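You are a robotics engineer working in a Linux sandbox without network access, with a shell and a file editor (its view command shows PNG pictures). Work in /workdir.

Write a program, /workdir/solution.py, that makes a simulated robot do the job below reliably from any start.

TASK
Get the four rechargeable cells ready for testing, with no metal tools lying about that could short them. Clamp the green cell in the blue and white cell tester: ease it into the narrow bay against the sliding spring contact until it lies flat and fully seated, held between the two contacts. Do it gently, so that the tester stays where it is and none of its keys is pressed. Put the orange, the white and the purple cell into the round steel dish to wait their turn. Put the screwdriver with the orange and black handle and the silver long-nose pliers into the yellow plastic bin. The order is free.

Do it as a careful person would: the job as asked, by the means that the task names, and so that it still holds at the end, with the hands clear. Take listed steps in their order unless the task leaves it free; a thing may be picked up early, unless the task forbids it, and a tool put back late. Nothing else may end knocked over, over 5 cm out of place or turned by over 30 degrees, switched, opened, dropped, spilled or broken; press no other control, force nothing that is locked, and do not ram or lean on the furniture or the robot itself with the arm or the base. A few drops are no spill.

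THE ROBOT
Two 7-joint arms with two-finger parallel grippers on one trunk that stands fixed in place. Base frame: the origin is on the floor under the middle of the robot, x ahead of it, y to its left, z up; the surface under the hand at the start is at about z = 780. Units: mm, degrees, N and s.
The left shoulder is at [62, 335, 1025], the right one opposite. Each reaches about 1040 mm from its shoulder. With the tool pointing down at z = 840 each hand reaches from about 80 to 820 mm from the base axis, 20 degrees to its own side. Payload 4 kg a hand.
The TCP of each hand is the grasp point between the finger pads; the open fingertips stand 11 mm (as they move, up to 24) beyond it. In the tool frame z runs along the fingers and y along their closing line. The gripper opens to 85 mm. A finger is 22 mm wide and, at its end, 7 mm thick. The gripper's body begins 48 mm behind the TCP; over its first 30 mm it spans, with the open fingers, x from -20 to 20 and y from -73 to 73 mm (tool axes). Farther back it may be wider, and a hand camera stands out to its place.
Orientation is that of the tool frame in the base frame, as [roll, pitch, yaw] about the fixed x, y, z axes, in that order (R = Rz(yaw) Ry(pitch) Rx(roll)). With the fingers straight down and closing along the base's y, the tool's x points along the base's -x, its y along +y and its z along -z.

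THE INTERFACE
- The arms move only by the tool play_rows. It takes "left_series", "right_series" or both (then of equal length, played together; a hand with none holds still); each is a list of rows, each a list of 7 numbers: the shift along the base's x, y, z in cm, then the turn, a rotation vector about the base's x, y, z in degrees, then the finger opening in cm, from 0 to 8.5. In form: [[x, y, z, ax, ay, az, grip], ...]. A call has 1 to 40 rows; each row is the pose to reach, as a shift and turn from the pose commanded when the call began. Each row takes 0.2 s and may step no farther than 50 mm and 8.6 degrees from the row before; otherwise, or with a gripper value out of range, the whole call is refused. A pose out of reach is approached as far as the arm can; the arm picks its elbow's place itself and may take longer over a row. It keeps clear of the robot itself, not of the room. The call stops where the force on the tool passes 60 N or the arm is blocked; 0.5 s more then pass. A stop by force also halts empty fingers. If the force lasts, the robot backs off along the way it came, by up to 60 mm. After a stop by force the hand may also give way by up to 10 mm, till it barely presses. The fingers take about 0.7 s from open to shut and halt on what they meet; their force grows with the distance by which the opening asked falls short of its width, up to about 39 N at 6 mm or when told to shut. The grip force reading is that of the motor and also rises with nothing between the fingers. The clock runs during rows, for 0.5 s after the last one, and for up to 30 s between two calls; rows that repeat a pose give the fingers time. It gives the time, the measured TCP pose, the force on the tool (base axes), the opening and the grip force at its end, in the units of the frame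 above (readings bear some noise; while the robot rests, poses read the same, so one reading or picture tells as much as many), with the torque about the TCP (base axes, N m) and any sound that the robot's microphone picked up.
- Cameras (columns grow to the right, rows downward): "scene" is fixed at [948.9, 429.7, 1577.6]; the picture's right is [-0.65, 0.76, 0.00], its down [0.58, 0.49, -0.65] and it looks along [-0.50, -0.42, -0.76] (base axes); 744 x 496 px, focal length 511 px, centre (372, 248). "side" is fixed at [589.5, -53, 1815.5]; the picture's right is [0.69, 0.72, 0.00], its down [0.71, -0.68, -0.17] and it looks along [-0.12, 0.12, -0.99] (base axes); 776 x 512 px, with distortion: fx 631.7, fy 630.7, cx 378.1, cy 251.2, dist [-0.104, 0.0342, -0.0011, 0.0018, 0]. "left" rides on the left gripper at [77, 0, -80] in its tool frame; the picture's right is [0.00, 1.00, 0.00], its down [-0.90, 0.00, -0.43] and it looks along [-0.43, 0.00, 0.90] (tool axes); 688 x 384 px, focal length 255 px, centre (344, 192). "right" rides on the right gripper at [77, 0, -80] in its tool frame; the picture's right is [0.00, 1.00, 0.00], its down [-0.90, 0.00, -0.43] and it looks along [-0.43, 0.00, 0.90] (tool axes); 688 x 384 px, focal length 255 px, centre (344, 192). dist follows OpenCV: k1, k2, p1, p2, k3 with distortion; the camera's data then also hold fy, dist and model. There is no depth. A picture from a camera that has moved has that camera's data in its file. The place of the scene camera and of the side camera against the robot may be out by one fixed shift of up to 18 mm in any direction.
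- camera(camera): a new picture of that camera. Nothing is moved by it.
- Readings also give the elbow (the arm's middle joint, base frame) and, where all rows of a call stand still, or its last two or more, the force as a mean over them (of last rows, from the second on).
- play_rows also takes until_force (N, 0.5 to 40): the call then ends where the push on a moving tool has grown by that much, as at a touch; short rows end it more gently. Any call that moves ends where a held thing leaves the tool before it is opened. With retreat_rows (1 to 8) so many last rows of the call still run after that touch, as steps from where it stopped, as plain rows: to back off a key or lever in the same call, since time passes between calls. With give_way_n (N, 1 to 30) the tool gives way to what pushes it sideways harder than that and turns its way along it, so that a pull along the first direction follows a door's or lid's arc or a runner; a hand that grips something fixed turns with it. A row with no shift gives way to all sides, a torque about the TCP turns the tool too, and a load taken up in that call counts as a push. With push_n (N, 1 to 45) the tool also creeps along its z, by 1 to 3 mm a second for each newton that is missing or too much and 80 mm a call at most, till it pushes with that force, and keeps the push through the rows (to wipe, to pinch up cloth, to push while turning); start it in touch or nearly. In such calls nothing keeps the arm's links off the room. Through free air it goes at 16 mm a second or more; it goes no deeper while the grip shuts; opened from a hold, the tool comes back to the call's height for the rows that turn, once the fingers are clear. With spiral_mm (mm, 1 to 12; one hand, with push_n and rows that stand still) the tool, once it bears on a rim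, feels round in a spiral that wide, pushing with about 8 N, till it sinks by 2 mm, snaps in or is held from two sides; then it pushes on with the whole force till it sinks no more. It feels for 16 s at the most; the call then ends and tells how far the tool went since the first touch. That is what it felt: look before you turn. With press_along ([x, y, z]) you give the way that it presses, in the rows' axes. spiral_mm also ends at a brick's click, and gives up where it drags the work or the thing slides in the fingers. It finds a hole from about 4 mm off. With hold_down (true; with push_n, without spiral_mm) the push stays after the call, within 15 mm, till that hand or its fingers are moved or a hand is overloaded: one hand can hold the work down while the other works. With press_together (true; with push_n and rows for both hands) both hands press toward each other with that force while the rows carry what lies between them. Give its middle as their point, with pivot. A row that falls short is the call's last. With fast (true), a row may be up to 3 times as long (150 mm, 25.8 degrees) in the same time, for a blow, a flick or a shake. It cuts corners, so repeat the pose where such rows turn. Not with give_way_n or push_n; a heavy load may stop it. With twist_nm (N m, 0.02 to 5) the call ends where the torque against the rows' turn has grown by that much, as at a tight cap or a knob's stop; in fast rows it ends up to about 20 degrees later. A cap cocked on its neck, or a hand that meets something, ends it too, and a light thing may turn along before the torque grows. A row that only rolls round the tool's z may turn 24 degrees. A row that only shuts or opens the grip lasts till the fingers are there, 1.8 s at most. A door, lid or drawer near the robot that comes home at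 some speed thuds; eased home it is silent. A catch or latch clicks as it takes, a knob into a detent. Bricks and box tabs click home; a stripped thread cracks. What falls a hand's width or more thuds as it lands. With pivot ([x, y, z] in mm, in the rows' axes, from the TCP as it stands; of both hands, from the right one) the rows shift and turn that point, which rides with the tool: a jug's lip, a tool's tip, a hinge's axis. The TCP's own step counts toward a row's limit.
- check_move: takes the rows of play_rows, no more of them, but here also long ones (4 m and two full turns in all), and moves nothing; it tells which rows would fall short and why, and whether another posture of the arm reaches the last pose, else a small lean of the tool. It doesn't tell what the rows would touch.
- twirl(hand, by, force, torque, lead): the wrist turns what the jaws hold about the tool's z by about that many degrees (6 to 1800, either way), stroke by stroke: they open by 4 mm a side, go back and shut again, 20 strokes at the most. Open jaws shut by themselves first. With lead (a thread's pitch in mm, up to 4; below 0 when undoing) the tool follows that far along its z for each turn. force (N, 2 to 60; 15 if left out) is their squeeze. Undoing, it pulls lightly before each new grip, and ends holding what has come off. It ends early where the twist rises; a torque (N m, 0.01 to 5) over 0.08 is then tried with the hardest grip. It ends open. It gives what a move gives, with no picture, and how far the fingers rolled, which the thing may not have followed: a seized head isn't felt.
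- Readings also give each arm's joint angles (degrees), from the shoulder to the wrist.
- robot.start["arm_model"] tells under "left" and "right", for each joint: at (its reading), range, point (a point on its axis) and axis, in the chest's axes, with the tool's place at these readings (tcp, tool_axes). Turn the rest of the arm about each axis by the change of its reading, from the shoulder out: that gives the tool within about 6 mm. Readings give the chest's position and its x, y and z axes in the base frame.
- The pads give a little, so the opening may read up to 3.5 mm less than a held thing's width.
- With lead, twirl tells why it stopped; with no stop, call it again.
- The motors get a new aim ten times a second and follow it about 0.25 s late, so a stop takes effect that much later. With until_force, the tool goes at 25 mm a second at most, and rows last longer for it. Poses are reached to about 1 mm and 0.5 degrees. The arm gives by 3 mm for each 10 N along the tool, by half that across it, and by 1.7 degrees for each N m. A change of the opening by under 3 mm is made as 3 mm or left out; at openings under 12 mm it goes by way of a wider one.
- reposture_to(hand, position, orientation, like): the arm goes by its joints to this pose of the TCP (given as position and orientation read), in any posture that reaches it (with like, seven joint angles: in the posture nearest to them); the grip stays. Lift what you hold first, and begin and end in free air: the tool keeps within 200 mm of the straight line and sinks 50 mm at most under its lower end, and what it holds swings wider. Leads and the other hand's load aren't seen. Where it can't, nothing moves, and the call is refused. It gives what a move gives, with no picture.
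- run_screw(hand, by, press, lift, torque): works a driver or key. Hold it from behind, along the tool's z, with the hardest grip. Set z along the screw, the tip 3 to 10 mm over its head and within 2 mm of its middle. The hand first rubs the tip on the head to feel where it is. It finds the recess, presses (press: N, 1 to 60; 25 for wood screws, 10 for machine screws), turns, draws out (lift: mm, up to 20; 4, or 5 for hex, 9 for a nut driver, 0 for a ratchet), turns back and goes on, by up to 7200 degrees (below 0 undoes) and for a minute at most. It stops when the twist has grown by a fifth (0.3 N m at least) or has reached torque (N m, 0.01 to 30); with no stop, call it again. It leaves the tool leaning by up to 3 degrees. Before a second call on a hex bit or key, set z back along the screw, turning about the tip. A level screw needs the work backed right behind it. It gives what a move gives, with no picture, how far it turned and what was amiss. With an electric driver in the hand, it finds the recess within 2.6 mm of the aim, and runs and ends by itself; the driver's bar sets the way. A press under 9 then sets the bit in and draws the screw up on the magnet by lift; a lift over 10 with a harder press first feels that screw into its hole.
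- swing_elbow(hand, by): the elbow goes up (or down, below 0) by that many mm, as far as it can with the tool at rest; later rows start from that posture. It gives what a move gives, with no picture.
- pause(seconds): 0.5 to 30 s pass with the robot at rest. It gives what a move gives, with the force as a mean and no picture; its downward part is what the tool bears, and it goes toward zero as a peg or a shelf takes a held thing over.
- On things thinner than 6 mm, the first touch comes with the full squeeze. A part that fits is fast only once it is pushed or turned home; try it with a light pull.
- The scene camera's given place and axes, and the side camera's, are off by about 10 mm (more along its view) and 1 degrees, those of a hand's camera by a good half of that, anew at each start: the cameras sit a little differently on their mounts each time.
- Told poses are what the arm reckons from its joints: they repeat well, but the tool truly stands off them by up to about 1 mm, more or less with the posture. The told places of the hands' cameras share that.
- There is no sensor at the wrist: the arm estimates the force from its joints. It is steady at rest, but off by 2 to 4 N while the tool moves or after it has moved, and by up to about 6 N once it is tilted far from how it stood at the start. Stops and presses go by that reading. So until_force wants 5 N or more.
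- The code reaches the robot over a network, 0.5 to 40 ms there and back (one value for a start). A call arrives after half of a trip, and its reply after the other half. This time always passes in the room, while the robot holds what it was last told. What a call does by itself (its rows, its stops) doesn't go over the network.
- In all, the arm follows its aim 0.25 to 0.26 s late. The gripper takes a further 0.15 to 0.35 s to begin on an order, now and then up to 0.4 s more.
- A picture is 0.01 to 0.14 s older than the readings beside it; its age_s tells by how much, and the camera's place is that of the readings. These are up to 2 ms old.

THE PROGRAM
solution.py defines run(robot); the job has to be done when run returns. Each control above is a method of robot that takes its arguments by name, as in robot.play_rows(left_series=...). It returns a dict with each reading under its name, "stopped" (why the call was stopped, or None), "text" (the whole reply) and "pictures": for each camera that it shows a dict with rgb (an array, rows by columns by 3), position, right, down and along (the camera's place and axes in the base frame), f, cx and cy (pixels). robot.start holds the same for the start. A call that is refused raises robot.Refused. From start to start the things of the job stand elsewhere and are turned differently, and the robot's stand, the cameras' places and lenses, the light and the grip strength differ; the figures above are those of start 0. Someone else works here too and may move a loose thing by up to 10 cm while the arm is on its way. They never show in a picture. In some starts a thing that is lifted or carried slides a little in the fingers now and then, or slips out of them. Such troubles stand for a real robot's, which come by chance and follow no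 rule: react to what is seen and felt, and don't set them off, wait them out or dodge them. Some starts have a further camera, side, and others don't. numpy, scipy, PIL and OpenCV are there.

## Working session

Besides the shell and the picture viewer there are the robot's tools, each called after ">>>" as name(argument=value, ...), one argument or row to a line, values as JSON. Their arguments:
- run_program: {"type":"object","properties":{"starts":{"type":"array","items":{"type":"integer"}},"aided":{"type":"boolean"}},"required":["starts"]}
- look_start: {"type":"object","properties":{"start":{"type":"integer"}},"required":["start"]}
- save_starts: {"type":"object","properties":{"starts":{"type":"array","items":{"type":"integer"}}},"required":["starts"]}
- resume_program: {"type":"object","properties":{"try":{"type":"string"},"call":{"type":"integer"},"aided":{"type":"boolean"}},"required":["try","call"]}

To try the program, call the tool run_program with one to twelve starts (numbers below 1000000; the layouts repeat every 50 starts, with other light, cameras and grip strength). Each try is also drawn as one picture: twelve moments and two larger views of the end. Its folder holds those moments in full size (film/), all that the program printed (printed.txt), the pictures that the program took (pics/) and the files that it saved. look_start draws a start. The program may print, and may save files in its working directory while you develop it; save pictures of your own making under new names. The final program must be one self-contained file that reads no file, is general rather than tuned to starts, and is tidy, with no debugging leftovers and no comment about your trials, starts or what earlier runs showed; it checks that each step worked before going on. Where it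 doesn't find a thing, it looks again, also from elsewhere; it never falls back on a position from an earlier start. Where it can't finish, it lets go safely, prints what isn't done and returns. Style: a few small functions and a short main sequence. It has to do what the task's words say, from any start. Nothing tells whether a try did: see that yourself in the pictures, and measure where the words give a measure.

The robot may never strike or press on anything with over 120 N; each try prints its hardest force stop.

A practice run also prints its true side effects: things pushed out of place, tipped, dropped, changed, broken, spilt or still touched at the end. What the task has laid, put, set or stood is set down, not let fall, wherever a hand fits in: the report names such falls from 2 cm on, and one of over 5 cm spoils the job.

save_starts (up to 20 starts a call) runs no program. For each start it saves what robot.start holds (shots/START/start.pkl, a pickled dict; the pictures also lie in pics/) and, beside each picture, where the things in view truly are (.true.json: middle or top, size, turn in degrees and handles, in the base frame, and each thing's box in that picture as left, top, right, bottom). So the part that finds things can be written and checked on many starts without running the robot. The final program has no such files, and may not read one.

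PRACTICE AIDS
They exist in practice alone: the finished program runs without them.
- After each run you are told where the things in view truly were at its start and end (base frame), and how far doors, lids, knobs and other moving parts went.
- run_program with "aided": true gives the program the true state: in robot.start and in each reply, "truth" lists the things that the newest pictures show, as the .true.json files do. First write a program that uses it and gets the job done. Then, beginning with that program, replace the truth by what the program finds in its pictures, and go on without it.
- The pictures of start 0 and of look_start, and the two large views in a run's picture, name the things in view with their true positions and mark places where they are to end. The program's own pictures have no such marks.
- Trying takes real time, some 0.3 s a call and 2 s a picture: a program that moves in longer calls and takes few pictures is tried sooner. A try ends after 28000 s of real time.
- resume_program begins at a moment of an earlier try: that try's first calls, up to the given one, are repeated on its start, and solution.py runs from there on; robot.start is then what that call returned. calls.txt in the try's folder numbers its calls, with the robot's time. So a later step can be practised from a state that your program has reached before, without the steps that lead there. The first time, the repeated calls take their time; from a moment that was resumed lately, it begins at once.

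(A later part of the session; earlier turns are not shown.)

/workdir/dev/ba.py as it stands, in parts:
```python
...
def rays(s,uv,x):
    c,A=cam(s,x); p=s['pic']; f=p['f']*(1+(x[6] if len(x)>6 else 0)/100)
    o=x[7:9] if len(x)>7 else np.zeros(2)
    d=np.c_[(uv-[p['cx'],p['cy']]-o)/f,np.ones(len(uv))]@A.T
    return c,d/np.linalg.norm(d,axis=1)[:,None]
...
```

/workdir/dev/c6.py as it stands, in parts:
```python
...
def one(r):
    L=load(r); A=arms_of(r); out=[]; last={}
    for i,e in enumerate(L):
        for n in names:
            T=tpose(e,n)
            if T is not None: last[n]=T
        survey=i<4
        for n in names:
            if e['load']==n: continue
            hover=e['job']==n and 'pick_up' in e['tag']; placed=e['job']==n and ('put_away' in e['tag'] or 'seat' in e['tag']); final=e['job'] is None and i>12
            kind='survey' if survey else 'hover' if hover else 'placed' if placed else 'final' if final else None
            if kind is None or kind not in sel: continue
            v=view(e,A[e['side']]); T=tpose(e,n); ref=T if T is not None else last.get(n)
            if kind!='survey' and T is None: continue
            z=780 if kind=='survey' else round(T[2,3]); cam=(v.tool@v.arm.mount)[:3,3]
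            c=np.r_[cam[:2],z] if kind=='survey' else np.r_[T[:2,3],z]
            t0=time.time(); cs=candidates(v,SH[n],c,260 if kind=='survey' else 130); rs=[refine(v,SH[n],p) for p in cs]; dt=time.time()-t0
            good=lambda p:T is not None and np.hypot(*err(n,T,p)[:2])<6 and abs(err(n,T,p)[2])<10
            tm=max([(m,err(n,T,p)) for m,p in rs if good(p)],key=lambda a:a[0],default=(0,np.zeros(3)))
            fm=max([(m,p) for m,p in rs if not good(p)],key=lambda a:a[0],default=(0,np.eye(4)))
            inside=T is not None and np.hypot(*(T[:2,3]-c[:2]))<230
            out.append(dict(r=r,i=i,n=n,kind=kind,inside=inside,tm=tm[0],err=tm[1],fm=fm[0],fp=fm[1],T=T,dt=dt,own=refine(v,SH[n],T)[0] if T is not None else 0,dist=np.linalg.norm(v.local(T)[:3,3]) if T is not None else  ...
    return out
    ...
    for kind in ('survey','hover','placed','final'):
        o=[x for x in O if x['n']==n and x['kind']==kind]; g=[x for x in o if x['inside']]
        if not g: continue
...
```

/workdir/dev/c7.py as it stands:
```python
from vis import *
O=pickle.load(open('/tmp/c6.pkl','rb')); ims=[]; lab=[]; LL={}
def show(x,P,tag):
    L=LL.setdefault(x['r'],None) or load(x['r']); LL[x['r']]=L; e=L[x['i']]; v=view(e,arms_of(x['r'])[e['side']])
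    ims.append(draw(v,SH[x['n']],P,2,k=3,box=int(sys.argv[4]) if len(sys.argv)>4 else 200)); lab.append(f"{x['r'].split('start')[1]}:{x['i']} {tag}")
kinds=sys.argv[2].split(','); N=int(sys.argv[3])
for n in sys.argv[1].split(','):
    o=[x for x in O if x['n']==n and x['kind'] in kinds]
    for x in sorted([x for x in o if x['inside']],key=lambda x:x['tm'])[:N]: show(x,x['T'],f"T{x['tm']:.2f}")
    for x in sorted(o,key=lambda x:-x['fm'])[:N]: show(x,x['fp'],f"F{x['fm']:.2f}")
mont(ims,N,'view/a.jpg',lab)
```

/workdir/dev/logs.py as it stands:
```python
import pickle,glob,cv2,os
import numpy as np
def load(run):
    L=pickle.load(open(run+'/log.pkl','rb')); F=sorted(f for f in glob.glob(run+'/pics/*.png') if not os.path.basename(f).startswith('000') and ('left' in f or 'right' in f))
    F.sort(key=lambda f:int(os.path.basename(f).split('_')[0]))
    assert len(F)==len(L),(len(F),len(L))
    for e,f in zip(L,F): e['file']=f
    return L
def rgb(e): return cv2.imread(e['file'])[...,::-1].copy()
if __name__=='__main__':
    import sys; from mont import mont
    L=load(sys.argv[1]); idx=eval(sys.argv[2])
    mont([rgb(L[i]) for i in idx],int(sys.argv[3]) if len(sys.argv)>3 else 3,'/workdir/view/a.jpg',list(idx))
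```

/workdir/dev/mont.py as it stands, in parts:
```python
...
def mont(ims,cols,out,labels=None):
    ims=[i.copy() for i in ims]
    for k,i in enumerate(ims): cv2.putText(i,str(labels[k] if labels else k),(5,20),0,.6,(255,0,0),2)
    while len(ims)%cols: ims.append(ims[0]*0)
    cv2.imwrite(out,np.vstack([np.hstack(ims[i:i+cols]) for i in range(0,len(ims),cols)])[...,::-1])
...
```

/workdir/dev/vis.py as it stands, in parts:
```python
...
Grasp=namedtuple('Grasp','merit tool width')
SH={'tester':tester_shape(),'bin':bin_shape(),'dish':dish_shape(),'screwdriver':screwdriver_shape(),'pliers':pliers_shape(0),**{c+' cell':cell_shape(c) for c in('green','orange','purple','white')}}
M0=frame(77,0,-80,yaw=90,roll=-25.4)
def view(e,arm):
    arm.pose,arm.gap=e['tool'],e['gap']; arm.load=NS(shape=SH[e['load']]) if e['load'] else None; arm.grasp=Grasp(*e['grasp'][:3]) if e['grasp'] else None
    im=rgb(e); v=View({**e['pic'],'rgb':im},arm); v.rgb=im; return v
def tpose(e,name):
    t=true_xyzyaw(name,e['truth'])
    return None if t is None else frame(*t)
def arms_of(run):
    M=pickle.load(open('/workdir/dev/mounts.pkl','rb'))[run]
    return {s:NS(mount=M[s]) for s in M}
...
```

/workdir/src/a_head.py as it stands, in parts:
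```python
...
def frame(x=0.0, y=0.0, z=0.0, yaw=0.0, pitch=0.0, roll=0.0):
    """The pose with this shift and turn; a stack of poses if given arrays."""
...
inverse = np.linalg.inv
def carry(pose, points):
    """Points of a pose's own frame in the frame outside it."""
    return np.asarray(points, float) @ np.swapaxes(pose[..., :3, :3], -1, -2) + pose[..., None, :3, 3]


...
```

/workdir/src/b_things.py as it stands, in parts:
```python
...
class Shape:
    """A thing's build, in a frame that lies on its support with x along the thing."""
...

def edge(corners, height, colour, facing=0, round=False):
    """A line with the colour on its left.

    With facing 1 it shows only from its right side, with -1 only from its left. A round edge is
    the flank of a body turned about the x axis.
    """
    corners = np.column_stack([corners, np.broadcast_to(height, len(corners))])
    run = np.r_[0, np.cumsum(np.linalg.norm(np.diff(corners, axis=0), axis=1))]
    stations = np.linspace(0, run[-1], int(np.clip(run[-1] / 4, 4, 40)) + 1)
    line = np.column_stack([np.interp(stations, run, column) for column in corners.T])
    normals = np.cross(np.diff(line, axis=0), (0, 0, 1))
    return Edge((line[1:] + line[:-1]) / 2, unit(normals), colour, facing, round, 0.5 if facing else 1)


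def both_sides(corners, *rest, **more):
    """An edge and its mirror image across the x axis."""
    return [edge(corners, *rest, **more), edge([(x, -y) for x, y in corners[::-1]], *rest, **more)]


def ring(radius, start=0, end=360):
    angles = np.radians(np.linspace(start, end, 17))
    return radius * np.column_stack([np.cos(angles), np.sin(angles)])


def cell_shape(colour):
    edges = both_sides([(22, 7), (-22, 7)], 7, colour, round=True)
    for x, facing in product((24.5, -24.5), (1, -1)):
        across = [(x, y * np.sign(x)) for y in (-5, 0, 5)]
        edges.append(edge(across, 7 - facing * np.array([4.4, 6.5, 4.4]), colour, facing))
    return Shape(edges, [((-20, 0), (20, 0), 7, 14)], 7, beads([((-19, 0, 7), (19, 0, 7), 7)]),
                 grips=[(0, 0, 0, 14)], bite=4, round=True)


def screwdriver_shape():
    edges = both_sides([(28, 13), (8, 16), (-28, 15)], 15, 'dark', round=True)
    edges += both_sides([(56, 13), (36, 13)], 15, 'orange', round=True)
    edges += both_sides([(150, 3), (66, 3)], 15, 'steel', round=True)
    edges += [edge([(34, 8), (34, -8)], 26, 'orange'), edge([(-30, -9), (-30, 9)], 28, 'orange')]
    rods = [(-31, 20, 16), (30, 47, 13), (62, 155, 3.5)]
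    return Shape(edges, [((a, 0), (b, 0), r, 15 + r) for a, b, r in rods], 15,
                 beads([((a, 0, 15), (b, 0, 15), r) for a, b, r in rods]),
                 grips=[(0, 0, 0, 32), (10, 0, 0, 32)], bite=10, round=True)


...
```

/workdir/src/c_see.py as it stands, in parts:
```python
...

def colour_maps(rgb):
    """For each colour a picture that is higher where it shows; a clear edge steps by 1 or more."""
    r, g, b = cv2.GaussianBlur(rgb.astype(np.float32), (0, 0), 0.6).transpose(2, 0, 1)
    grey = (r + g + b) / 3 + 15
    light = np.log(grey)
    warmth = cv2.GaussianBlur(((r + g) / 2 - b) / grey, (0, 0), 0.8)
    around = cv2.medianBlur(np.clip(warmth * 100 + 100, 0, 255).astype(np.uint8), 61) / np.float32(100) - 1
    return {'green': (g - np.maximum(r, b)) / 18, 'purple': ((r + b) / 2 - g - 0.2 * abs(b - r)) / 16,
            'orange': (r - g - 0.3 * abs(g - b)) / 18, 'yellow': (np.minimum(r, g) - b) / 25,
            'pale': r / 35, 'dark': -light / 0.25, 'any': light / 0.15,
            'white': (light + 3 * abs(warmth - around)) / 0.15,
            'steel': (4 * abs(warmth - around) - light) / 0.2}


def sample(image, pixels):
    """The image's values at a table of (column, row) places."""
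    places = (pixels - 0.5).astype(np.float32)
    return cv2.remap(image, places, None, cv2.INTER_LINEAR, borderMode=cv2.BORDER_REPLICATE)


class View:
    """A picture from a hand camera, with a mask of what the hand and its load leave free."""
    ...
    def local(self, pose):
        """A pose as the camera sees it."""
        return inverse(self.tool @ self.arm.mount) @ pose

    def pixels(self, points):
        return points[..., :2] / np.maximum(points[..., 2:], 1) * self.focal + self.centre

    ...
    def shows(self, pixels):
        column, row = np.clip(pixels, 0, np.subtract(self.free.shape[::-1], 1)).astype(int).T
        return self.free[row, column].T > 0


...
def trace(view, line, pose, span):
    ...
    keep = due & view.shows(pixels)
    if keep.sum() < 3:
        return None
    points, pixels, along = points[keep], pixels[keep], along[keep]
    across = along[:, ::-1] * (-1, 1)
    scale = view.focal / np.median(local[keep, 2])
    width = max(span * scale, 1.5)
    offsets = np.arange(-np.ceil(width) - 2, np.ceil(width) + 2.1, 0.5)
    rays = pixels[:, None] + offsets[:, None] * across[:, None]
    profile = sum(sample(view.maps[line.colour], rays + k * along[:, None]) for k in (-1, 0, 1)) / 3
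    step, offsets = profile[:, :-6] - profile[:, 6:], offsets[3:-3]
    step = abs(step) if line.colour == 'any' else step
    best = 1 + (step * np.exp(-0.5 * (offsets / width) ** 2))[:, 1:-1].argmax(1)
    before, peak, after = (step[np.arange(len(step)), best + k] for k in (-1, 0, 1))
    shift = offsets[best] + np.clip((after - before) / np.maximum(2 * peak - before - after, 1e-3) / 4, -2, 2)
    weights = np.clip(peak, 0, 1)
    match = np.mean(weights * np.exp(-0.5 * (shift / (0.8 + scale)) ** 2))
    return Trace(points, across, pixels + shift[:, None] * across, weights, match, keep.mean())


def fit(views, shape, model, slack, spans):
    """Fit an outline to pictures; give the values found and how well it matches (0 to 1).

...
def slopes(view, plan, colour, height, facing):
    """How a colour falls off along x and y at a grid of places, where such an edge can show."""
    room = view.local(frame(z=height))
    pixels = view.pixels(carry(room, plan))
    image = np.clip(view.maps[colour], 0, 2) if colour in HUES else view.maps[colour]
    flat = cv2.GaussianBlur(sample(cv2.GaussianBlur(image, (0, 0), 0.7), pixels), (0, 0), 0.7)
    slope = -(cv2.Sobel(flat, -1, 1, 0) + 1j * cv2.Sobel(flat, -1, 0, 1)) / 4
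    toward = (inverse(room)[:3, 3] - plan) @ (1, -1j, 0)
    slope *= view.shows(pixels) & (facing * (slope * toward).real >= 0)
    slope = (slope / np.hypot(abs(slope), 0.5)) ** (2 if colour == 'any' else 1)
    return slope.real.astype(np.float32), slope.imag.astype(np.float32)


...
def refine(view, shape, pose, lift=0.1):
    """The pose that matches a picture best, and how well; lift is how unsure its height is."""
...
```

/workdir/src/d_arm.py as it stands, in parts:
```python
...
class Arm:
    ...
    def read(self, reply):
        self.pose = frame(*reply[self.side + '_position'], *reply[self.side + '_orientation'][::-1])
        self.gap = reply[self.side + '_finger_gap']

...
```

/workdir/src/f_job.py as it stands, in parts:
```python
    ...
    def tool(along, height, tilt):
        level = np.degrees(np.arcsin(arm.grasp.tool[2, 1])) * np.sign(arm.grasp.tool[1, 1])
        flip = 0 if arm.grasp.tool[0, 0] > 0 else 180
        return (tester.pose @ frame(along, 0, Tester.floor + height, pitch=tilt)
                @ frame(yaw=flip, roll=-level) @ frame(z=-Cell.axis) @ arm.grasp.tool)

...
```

View /workdir/view/a.jpg

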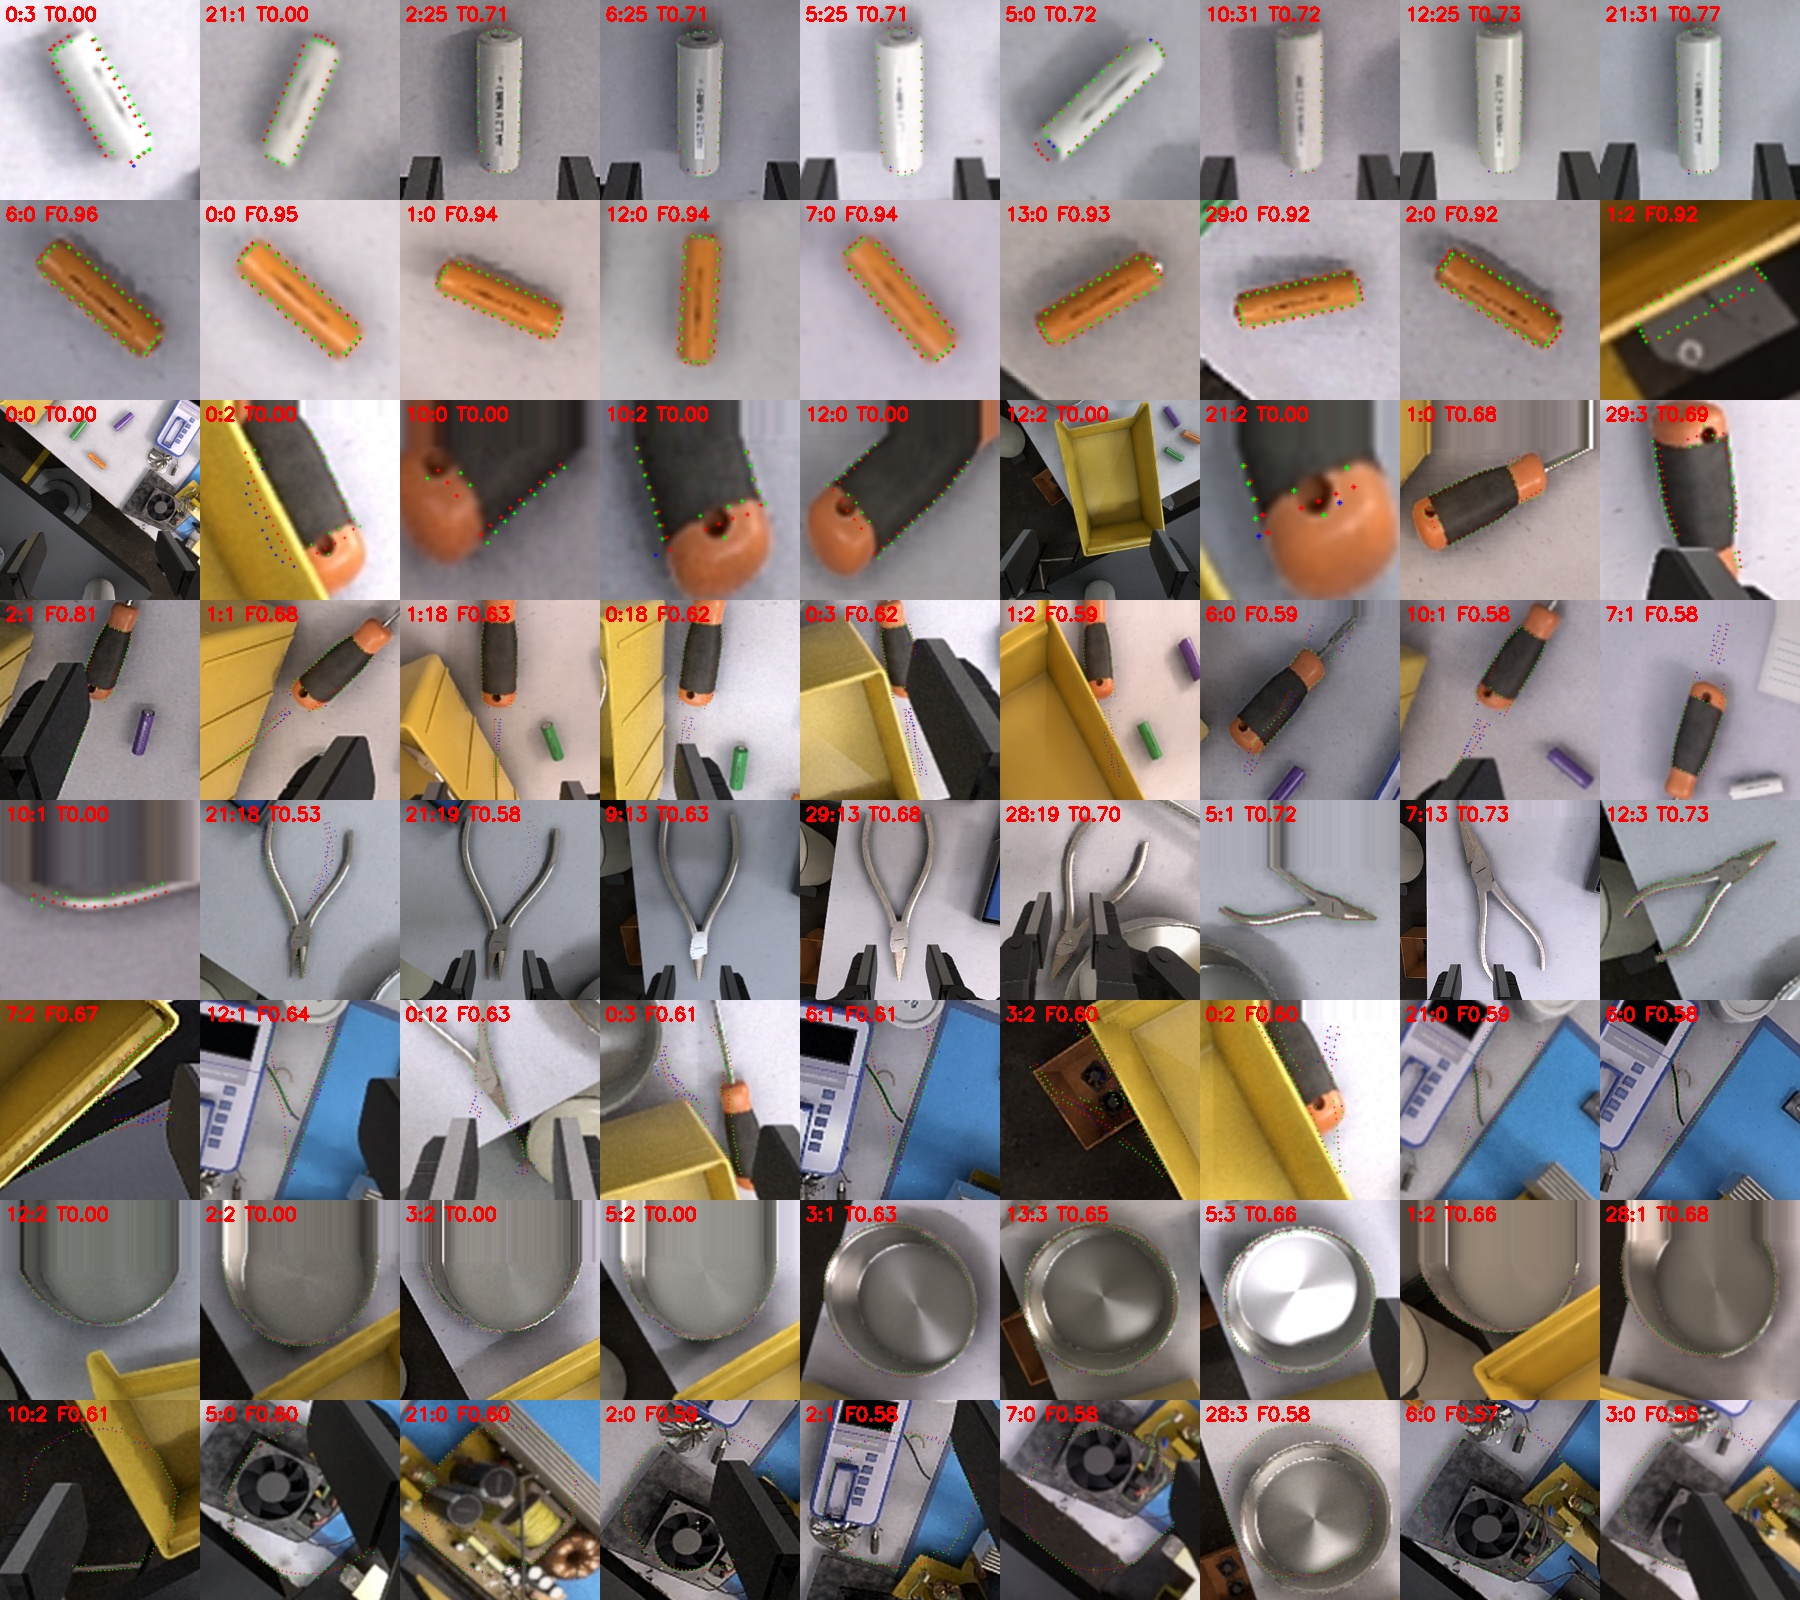

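```bash
cd /workdir && python3 dev/c4.py "green cell,orange cell,white cell,screwdriver,pliers"; cat > dev/c2.py <<'E'
from vis import *
ims=[];lab=[]
for r in sorted(glob.glob('runs/01[01]_*'))[:10]:
    L=load(r); A=arms_of(r); E=[e for e in L if e['job']=='green cell']
    for e in E[1:3]:
        v=view(e,A[e['side']]); T=tpose(e,'green cell'); P=v.local(T) if not e['load'] else inverse(v.arm.grasp.tool@v.arm.mount)
        c=v.pixels(carry(P,[(0,0,7)]))[0]
        ims.append(cv2.resize(cv2.getRectSubPix(v.rgb,(80,130),tuple(map(float,c-[0,15]))),None,fx=2.5,fy=2.5,interpolation=cv2.INTER_CUBIC)); lab.append(r.split('start')[1]+(' nub' if inverse(v.local(T))[0,3]>0 else ' flat'))
mont(ims,10,'view/a.jpg',lab)
E
python3 dev/c2.py
```

```text
green  0 [0. 7. 7.] 0  |  18 -0.13 ±0.42 w1.00 |  86 -0.37 ±0.58 w0.99 | 268 -0.47 ±0.81 w0.98
green  1 [ 0. -7.  7.] 0  |  18 -0.08 ±0.35 w1.00 |  91 -0.01 ±0.60 w0.99 | 268 -0.07 ±0.83 w0.99
green  2 [24.  0.  2.] 1  |   9 -2.20 ±0.65 w0.99 |  44 -2.14 ±1.21 w0.95 | 113 -2.79 ±1.64 w0.97
green  3 [24.  0. 12.] -1  |   9 -1.19 ±0.95 w1.00 |  40 -1.02 ±0.87 w1.00 | 132 -1.35 ±1.23 w1.00
green  4 [-24.   0.   2.] 1  |   8 -2.88 ±0.60 w1.00 |  28 -1.42 ±2.13 w0.94 | 100 -3.99 ±2.44 w0.98
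green  5 [-24.   0.  12.] -1  |   9  0.25 ±0.44 w1.00 |  47  0.38 ±0.87 w0.98 | 141  0.22 ±0.74 w1.00
orange 0 [0. 7. 7.] 0  |  15  0.03 ±0.63 w1.00 |  58  0.08 ±0.75 w1.00 | 223  0.17 ±1.01 w0.99
orange 1 [ 0. -7.  7.] 0  |  15  0.42 ±0.57 w1.00 |  56  0.39 ±0.68 w1.00 | 219  0.46 ±0.87 w0.99
orange 2 [24.  0.  2.] 1  |   6 -2.01 ±0.84 w1.00 |  22 -0.98 ±0.69 w1.00 |  91 -1.40 ±1.45 w0.95
orange 3 [24.  0. 12.] -1  |   9 -0.34 ±0.56 w1.00 |  36 -0.90 ±0.84 w1.00 | 120 -0.56 ±1.01 w1.00
orange 4 [-24.   0.   2.] 1  |   9 -2.93 ±0.60 w1.00 |  29 -0.04 ±1.47 w1.00 |  79 -1.00 ±2.62 w0.92
orange 5 [-24.   0.  12.] -1  |   6  1.17 ±0.65 w1.00 |  22  1.03 ±0.59 w1.00 | 117  1.23 ±0.71 w1.00
pliers 0 [18.  6.  4.] 0  |  14 -0.72 ±1.05 w0.98 |  16 -0.30 ±0.96 w0.97 |  33 -0.21 ±0.93 w0.99
pliers 1 [18. -6.  4.] 0  |  14  2.07 ±0.89 w0.95 |  16  1.81 ±0.82 w0.96 |  32  1.57 ±1.27 w0.99
pliers 2 [-60.  24.   4.] 0  |  14 -1.00 ±2.03 w0.90 |  16 -1.68 ±2.39 w0.93 |  32 -0.43 ±2.45 w0.94
pliers 3 [-60. -24.   4.] 0  |  13  1.88 ±2.00 w0.94 |  16  1.88 ±2.67 w0.99 |  30  1.71 ±2.54 w1.00
pliers 4 [-67.  20.   4.] 0  |  14  1.80 ±2.97 w0.92 |  16  2.11 ±3.07 w0.94 |  31  2.52 ±2.17 w0.99
pliers 5 [-67. -20.   4.] 0  |  14 -0.40 ±2.34 w0.98 |  16 -1.17 ±2.75 w0.99 |  29  0.84 ±2.67 w0.99
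screwd 0 [ 0. 15. 15.] 0  |  16  0.63 ±0.58 w0.99 |  35  0.34 ±0.72 w0.95 | 143  0.45 ±1.14 w0.95
screwd 1 [  0. -15.  15.] 0  |  16  0.27 ±0.46 w0.98 |  33  0.39 ±0.81 w0.97 | 137  0.55 ±1.17 w0.98
screwd 2 [46. 13. 15.] 0  |  16 -0.88 ±0.61 w1.00 |  34 -0.65 ±1.78 w0.99 | 144 -0.39 ±1.66 w0.99
screwd 3 [ 46. -13.  15.] 0  |  16 -0.42 ±0.79 w1.00 |  34  0.04 ±1.79 w0.99 | 140 -0.23 ±1.88 w1.00
screwd 4 [108.   3.  15.] 0  |  11 -1.81 ±0.82 w0.91 |  30 -0.69 ±1.48 w0.94 | 141 -1.09 ±2.62 w0.94
screwd 5 [108.  -3.  15.] 0  |  11 -0.34 ±0.91 w0.98 |  32  0.01 ±2.69 w0.93 | 137 -0.21 ±2.81 w0.94
screwd 6 [34.  0. 26.] 0  |  16  0.18 ±1.04 w1.00 |  29  0.61 ±1.23 w0.96 | 137  0.76 ±1.49 w0.99
screwd 7 [-30.   0.  28.] 0  |  16  0.66 ±1.43 w0.93 |  26  2.34 ±1.29 w0.97 | 131  2.41 ±2.11 w0.97
white  0 [0. 7. 7.] 0  |  19  0.17 ±0.33 w1.00 |  38 -0.13 ±0.79 w0.99 | 117 -0.08 ±1.53 w0.97
white  1 [ 0. -7.  7.] 0  |  19  0.26 ±0.33 w0.99 |  38  0.23 ±0.71 w0.99 | 117  0.19 ±1.36 w0.97
white  2 [24.  0.  2.] 1  |   9 -1.20 ±0.86 w0.94 |  19 -1.75 ±0.88 w0.97 |  38 -3.46 ±2.07 w0.88
white  3 [24.  0. 12.] -1  |   9 -0.56 ±0.70 w0.90 |  20 -0.66 ±0.57 w0.94 |  50 -0.59 ±1.04 w0.88
white  4 [-24.   0.   2.] 1  |   8 -1.41 ±1.34 w0.96 |  17 -1.10 ±1.05 w0.90 |  31 -3.09 ±1.61 w0.94
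white  5 [-24.   0.  12.] -1  |  11  0.91 ±0.49 w0.82 |  25  0.73 ±0.72 w0.88 |  49  0.61 ±1.21 w0.88
```

View /workdir/view/a.jpg

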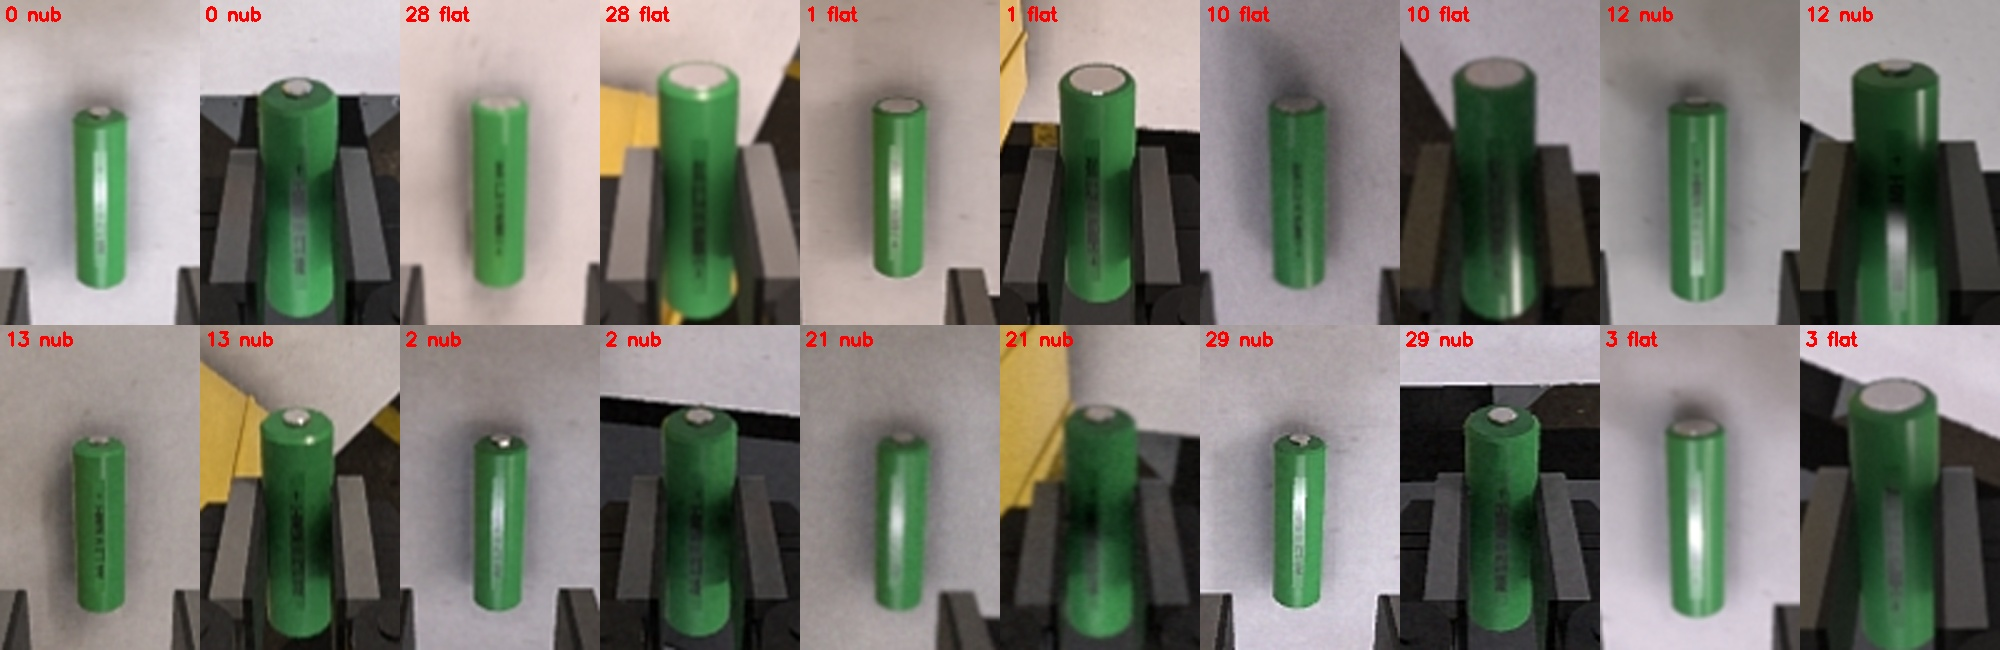

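```bash
cd /workdir && python3 - <<'E'
s=open('/workdir/src/b_things.py').read()
old=s[s.index("def cell_shape("):s.index("    return Shape(edges, [((-20, 0)")]
new='''def cell_shape(colour, nub):
    """The nub is at +x or, with nub -1, at -x."""
    def end(x, radius, angles, facing=0):
        arc = ring(radius, *angles)
        return edge(nub * np.column_stack([np.full(len(arc), x), -np.sign(x) * arc[:, 0]]),
                    7 + arc[:, 1], colour, facing)

    edges = both_sides([(22, 7), (-22, 7)], 7, colour, round=True)
    edges += [end(-25.2, 5.6, (55, 125)), end(23.5, 6.3, (45, 135), -1), end(23.5, 6.3, (-35, -145), 1)]
'''
s=s.replace(old,new)
old=s[s.index("    edges = both_sides([(28, 13)"):s.index("    rods = [(-31, 20, 16)")]
new='''    edges = both_sides([(28, 13.4), (8, 16.4), (-26, 15.4)], 15, 'dark', round=True)
    edges += both_sides([(55, 12.4), (37, 12.4)], 15, 'orange', round=True)
    edges += both_sides([(150, 2.6), (66, 2.6)], 15, 'steel', round=True)
    edges += [edge([(33.5, 8), (33.5, -8)], 26, 'orange'), edge([(-29, -9), (-29, 9)], 28, 'orange'),
              edge([(-46, 7), (-47, 0), (-46, -7)], 17, 'orange')]
'''
s=s.replace(old,new)
s=s.replace("round=False):\n    \"\"\"A line","round=False):\n    \"\"\"A line").replace("'any')","'rim')")
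open('/workdir/src/b_things.py','w').write(s)

s=open('/workdir/src/c_see.py').read()
old=s[s.index("HUES = "):s.index("def sample(")]
new='''def colour_maps(rgb):
    """For each colour two pictures: one that steps down by 1 or more at its edges, one that is 1 on it."""
    image = cv2.GaussianBlur(rgb.astype(np.float32), (0, 0), 0.6)
    r, g, b = cv2.split(image)
    grey = (r + g + b) / 3 + 15
    light = np.log(grey)
    vivid = np.ptp(image, axis=2) / (image.max(2) + 20)
    warmth = cv2.GaussianBlur(((r + g) / 2 - b) / grey, (0, 0), 0.8)
    around = cv2.medianBlur(np.clip(warmth * 100 + 100, 0, 255).astype(np.uint8), 61) / np.float32(100) - 1
    hues = {'green': (g - np.maximum(r, b)) / 18, 'purple': ((r + b) / 2 - g - 0.2 * abs(b - r)) / 16,
            'orange': (r - g - 0.3 * abs(g - b)) / 18, 'yellow': (np.minimum(r, g) - b) / 25}
    maps = {name: (hue, 2 * hue - 0.5) for name, hue in hues.items()}
    bright, plain = (grey - 70) / 30, (0.55 - vivid) / 0.2
    maps.update(pale=(r / 35, bright), dark=(-light / 0.25, (170 - grey) / 30),
                white=((light + 3 * abs(warmth - around)) / 0.15, np.minimum(bright, (0.35 - vivid) / 0.1)),
                steel=((4 * abs(warmth - around) - light) / 0.2, plain),
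                rim=(light / 0.15, np.minimum(plain, bright + 1)))
    return {name: (steps, np.clip(cover, 0, 1)) for name, (steps, cover) in maps.items()}


'''
s=s.replace(old,new)
old=s[s.index("    rays = pixels[:, None]"):s.index("    match = np.mean(weights")]
new='''    rays = pixels[:, None] + offsets[:, None] * across[:, None]
    steps, cover = view.maps[line.colour]
    strips = [sample(steps, rays + k * along[:, None]) for k in (-1, 0, 1)]
    profile = sum(strips) / 3
    step, offsets = profile[:, :-6] - profile[:, 6:], offsets[3:-3]
    askew = 1.5 * (strips[0] - strips[2])[:, 3:-3] / np.maximum(abs(step), 0.5)
    step = abs(step) if line.colour == 'rim' else step
    worth = sample(cover, rays[:, :-6]) * np.exp(-askew ** 2)
    best = 1 + (step * worth * np.exp(-0.5 * (offsets / width) ** 2))[:, 1:-1].argmax(1)
    rows = np.arange(len(step))
    before, peak, after = (step[rows, best + k] for k in (-1, 0, 1))
    shift = offsets[best] + np.clip((after - before) / np.maximum(2 * peak - before - after, 1e-3) / 4, -2, 2)
    weights = np.clip(peak, 0, 1) * worth[rows, best]
'''
s=s.replace(old,new)
old=s[s.index("    image = np.clip(view.maps"):s.index("    return slope.real")]
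new='''    steps, cover = view.maps[colour]
    flat = cv2.GaussianBlur(sample(cv2.GaussianBlur(steps, (0, 0), 0.7), pixels), (0, 0), 0.7)
    slope = -(cv2.Sobel(flat, -1, 1, 0) + 1j * cv2.Sobel(flat, -1, 0, 1)) / 4
    toward = (inverse(room)[:3, 3] - plan) @ (1, -1j, 0)
    slope *= view.shows(pixels) & (facing * (slope * toward).real >= 0)
    slope = (slope / np.hypot(abs(slope), 0.5)) ** (2 if colour == 'rim' else 1)
    slope *= cv2.blur(sample(cv2.dilate(cover, None), pixels), (3, 3))
'''
s=s.replace(old,new).replace("'any'","'rim'")
open('/workdir/src/c_see.py','w').write(s)
E
sed -i "s/cell_shape(c) for/cell_shape(c,1) for/" dev/vis.py
python3 - <<'E'
s=open('/workdir/dev/c6.py').read()
s=s.replace("rs=[refine(v,SH[n],p) for p in cs]","rs=[refine(v,SH[n],p@frame(yaw=f)) for p in cs for f in ((0,180) if 'cell' in n else (0,))]")
s=s.replace("for x in O if x['n']==n and x['kind']==kind]; g=[x for x in o if x['inside']]","for x in O if x['n']==n and x['kind']==kind]; g=[x for x in o if x['inside']]")
s=s.replace("inside=T is not None and np.hypot(*(T[:2,3]-c[:2]))<230","inside=T is not None and np.hypot(*(T[:2,3]-c[:2]))<230 and v.shows(v.pixels(carry(v.local(T),np.vstack([l.points for l in SH[n].edges])))).mean()>.75")
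open('/workdir/dev/c6.py','w').write(s)
E
python3 dev/c4.py "green cell,screwdriver" & time python3 dev/c6.py "green cell,orange cell,purple cell,white cell,screwdriver,pliers,dish,tester,bin" survey,hover,placed; wait
```

```text
green  0 [0. 7. 7.] 0  |  18 -0.13 ±0.42 w1.00 |  86 -0.37 ±0.58 w0.98 | 267 -0.50 ±0.78 w0.97
green  1 [ 0. -7.  7.] 0  |  18 -0.08 ±0.35 w1.00 |  90 -0.02 ±0.56 w0.99 | 268 -0.07 ±0.80 w0.97
green  2 [-25.   0.  12.] 0  |  17 -0.02 ±0.72 w0.96 |  74 -0.17 ±0.81 w0.95 | 257 -0.24 ±0.99 w0.94
green  3 [24. -0. 13.] -1  |   9 -0.20 ±0.97 w0.91 |  40  0.03 ±0.81 w0.92 | 131 -0.38 ±1.21 w0.86
green  4 [24.  0.  2.] 1  |   9 -1.33 ±0.71 w0.94 |  39 -1.16 ±1.08 w0.91 | 106 -1.87 ±1.68 w0.88
screwd 0 [ 1. 16. 15.] 0  |  16  0.19 ±0.58 w0.98 |  33 -0.11 ±0.72 w0.97 | 142 -0.11 ±1.12 w0.93
screwd 1 [  1. -16.  15.] 0  |  16 -0.14 ±0.46 w0.98 |  31 -0.05 ±0.63 w0.98 | 136  0.10 ±0.98 w0.97
screwd 2 [46. 12. 15.] 0  |  16  0.03 ±0.58 w0.97 |  33 -0.03 ±1.83 w0.95 | 141  0.32 ±1.68 w0.95
screwd 3 [ 46. -12.  15.] 0  |  16  0.43 ±0.82 w0.97 |  33  0.75 ±2.05 w0.94 | 140  0.48 ±1.97 w0.95
screwd 4 [108.   3.  15.] 0  |  11 -1.52 ±0.90 w0.92 |  30 -1.00 ±1.69 w0.94 | 141 -0.97 ±2.68 w0.89
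screwd 5 [108.  -3.  15.] 0  |  11  0.01 ±0.82 w0.94 |  32  0.43 ±2.47 w0.89 | 136  0.11 ±2.92 w0.89
screwd 6 [34.  0. 26.] 0  |  16 -0.33 ±1.02 w0.96 |  29  0.12 ±0.98 w0.91 | 136  0.26 ±1.43 w0.94
screwd 7 [-29.   0.  28.] 0  |  16 -0.34 ±1.99 w0.87 |  27  1.49 ±1.35 w0.90 | 131  2.10 ±2.06 w0.90
screwd 8 [-46.   0.  17.] 0  |  13  5.02 ±3.26 w0.97 |  27 -1.28 ±1.51 w0.97 | 116  0.07 ±2.66 w0.93
green c survey n26 true [0.   0.91 0.95 0.95] own [0.59 0.89] false [0.31 0.34 0.63] err [-0.5 -0.2 -0.1] [1.1 0.7 0.4] t0.2
green c hover  n28 true [0.89 0.91 0.94 0.95] own [0.83 0.87] false [0.32 0.32 0.33] err [-0.4 -0.   0. ] [0.8 0.4 0.4] t0.2
green c placed n56 true [0.84 0.87 0.89 0.92] own [0.76 0.84] false [0.32 0.35 0.49] err [-0.8  0.2 -0. ] [1.  0.8 0.6] t0.2
orange  survey n19 true [0.89 0.91 0.94 0.96] own [0.89 0.91] false [0.45 0.59 0.68] err [-0.8 -0.3  0.1] [1.2 0.7 0.4] t0.3
orange  hover  n28 true [0.89 0.91 0.94 0.95] own [0.89 0.9 ] false [0.32 0.33 0.35] err [-0.2 -0.1  0. ] [0.7 0.5 0.3] t0.2
orange  placed n14 true [0.93 0.94 0.95 0.97] own [0.88 0.91] false [0.35 0.45 0.49] err [-0.3  0.   0. ] [0.8 0.6 0.2] t0.2
purple  survey n28 true [0.78 0.9  0.93 0.94] own [0.71 0.74] false [0.31 0.34 0.47] err [-0.2 -0.6 -0.1] [0.7 0.8 0.3] t0.3
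purple  hover  n28 true [0.84 0.88 0.91 0.93] own [0.8  0.84] false [0.32 0.44 0.5 ] err [-0.8 -0.1 -0.1] [1.1 0.5 0.4] t0.2
purple  placed n14 true [0.88 0.9  0.92 0.95] own [0.75 0.83] false [0.32 0.32 0.32] err [-1.2 -0.2 -0.1] [1.  0.6 0.4] t0.2
white c survey n23 true [0.74 0.84 0.87 0.91] own [0.74 0.81] false [0.58 0.65 0.76] err [-0.5 -0.3 -0.1] [1.2 1.3 0.5] t0.3
white c hover  n28 true [0.84 0.86 0.87 0.91] own [0.73 0.81] false [0.54 0.65 0.68] err [-0.5 -0.1  0.2] [1.1 0.5 0.5] t0.2
white c placed n14 true [0.   0.84 0.9  0.95] own [0.72 0.8 ] false [0.54 0.61 0.64] err [-1.   0.1  0.1] [0.9 0.8 1.2] t0.2
screwdr survey n26 true [0.73 0.77 0.81 0.84] own [0.73 0.77] false [0.36 0.48 0.61] err [ 1.  -0.  -0.6] [1.  0.9 1.2] t0.5
screwdr hover  n27 true [0.   0.77 0.78 0.82] own [0.72 0.77] false [0.38 0.45 0.68] err [ 0.6  0.1 -0.5] [0.9 0.5 0.7] t0.3
screwdr placed n13 true [0.52 0.54 0.67 0.77] own [0.53 0.55] false [0.38 0.43 0.43] err [ 1.   0.  -0.1] [1.5 0.6 1.3] t0.3
pliers  survey n17 true [0.69 0.71 0.73 0.76] own [0.7  0.71] false [0.45 0.5  0.57] err [-1.5 -1.   0.3] [2.1 1.7 0.9] t0.3
pliers  hover  n32 true [0.   0.61 0.71 0.76] own [0.5  0.65] false [0.39 0.44 0.7 ] err [-0.6 -1.3  0.4] [2.2 1.8 0.9] t0.2
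pliers  placed n14 true [0.74 0.76 0.81 0.82] own [0.75 0.76] false [0.3  0.35 0.38] err [-1.  -0.9 -0.3] [1.2 0.8 0.4] t0.2
dish    survey n19 true [0.59 0.64 0.68 0.74] own [0.59 0.64] false [0.39 0.46 0.53] err [0.3 0.5 0. ] [1.9 1.6 0. ] t0.2
tester  survey n25 true [0.9  0.91 0.93 0.94] own [0.9  0.91] false [0.51 0.61 0.64] err [-0.  -0.   0.3] [0.5 0.2 0.1] t0.5
bin     survey n14 true [0.   0.26 0.9  0.91] own [0.87 0.88] false [0.42 0.59 0.66] err [-0.1 -0.2 -0.1] [0.5 0.4 0.3] t0.8
real	3m11.975s
user	5m40.400s
sys	0m7.879s
```

```bash
cd /workdir && python3 dev/c7.py "green cell,white cell,screwdriver,pliers,dish" survey,hover,placed 9
```

```text
(no output)
```

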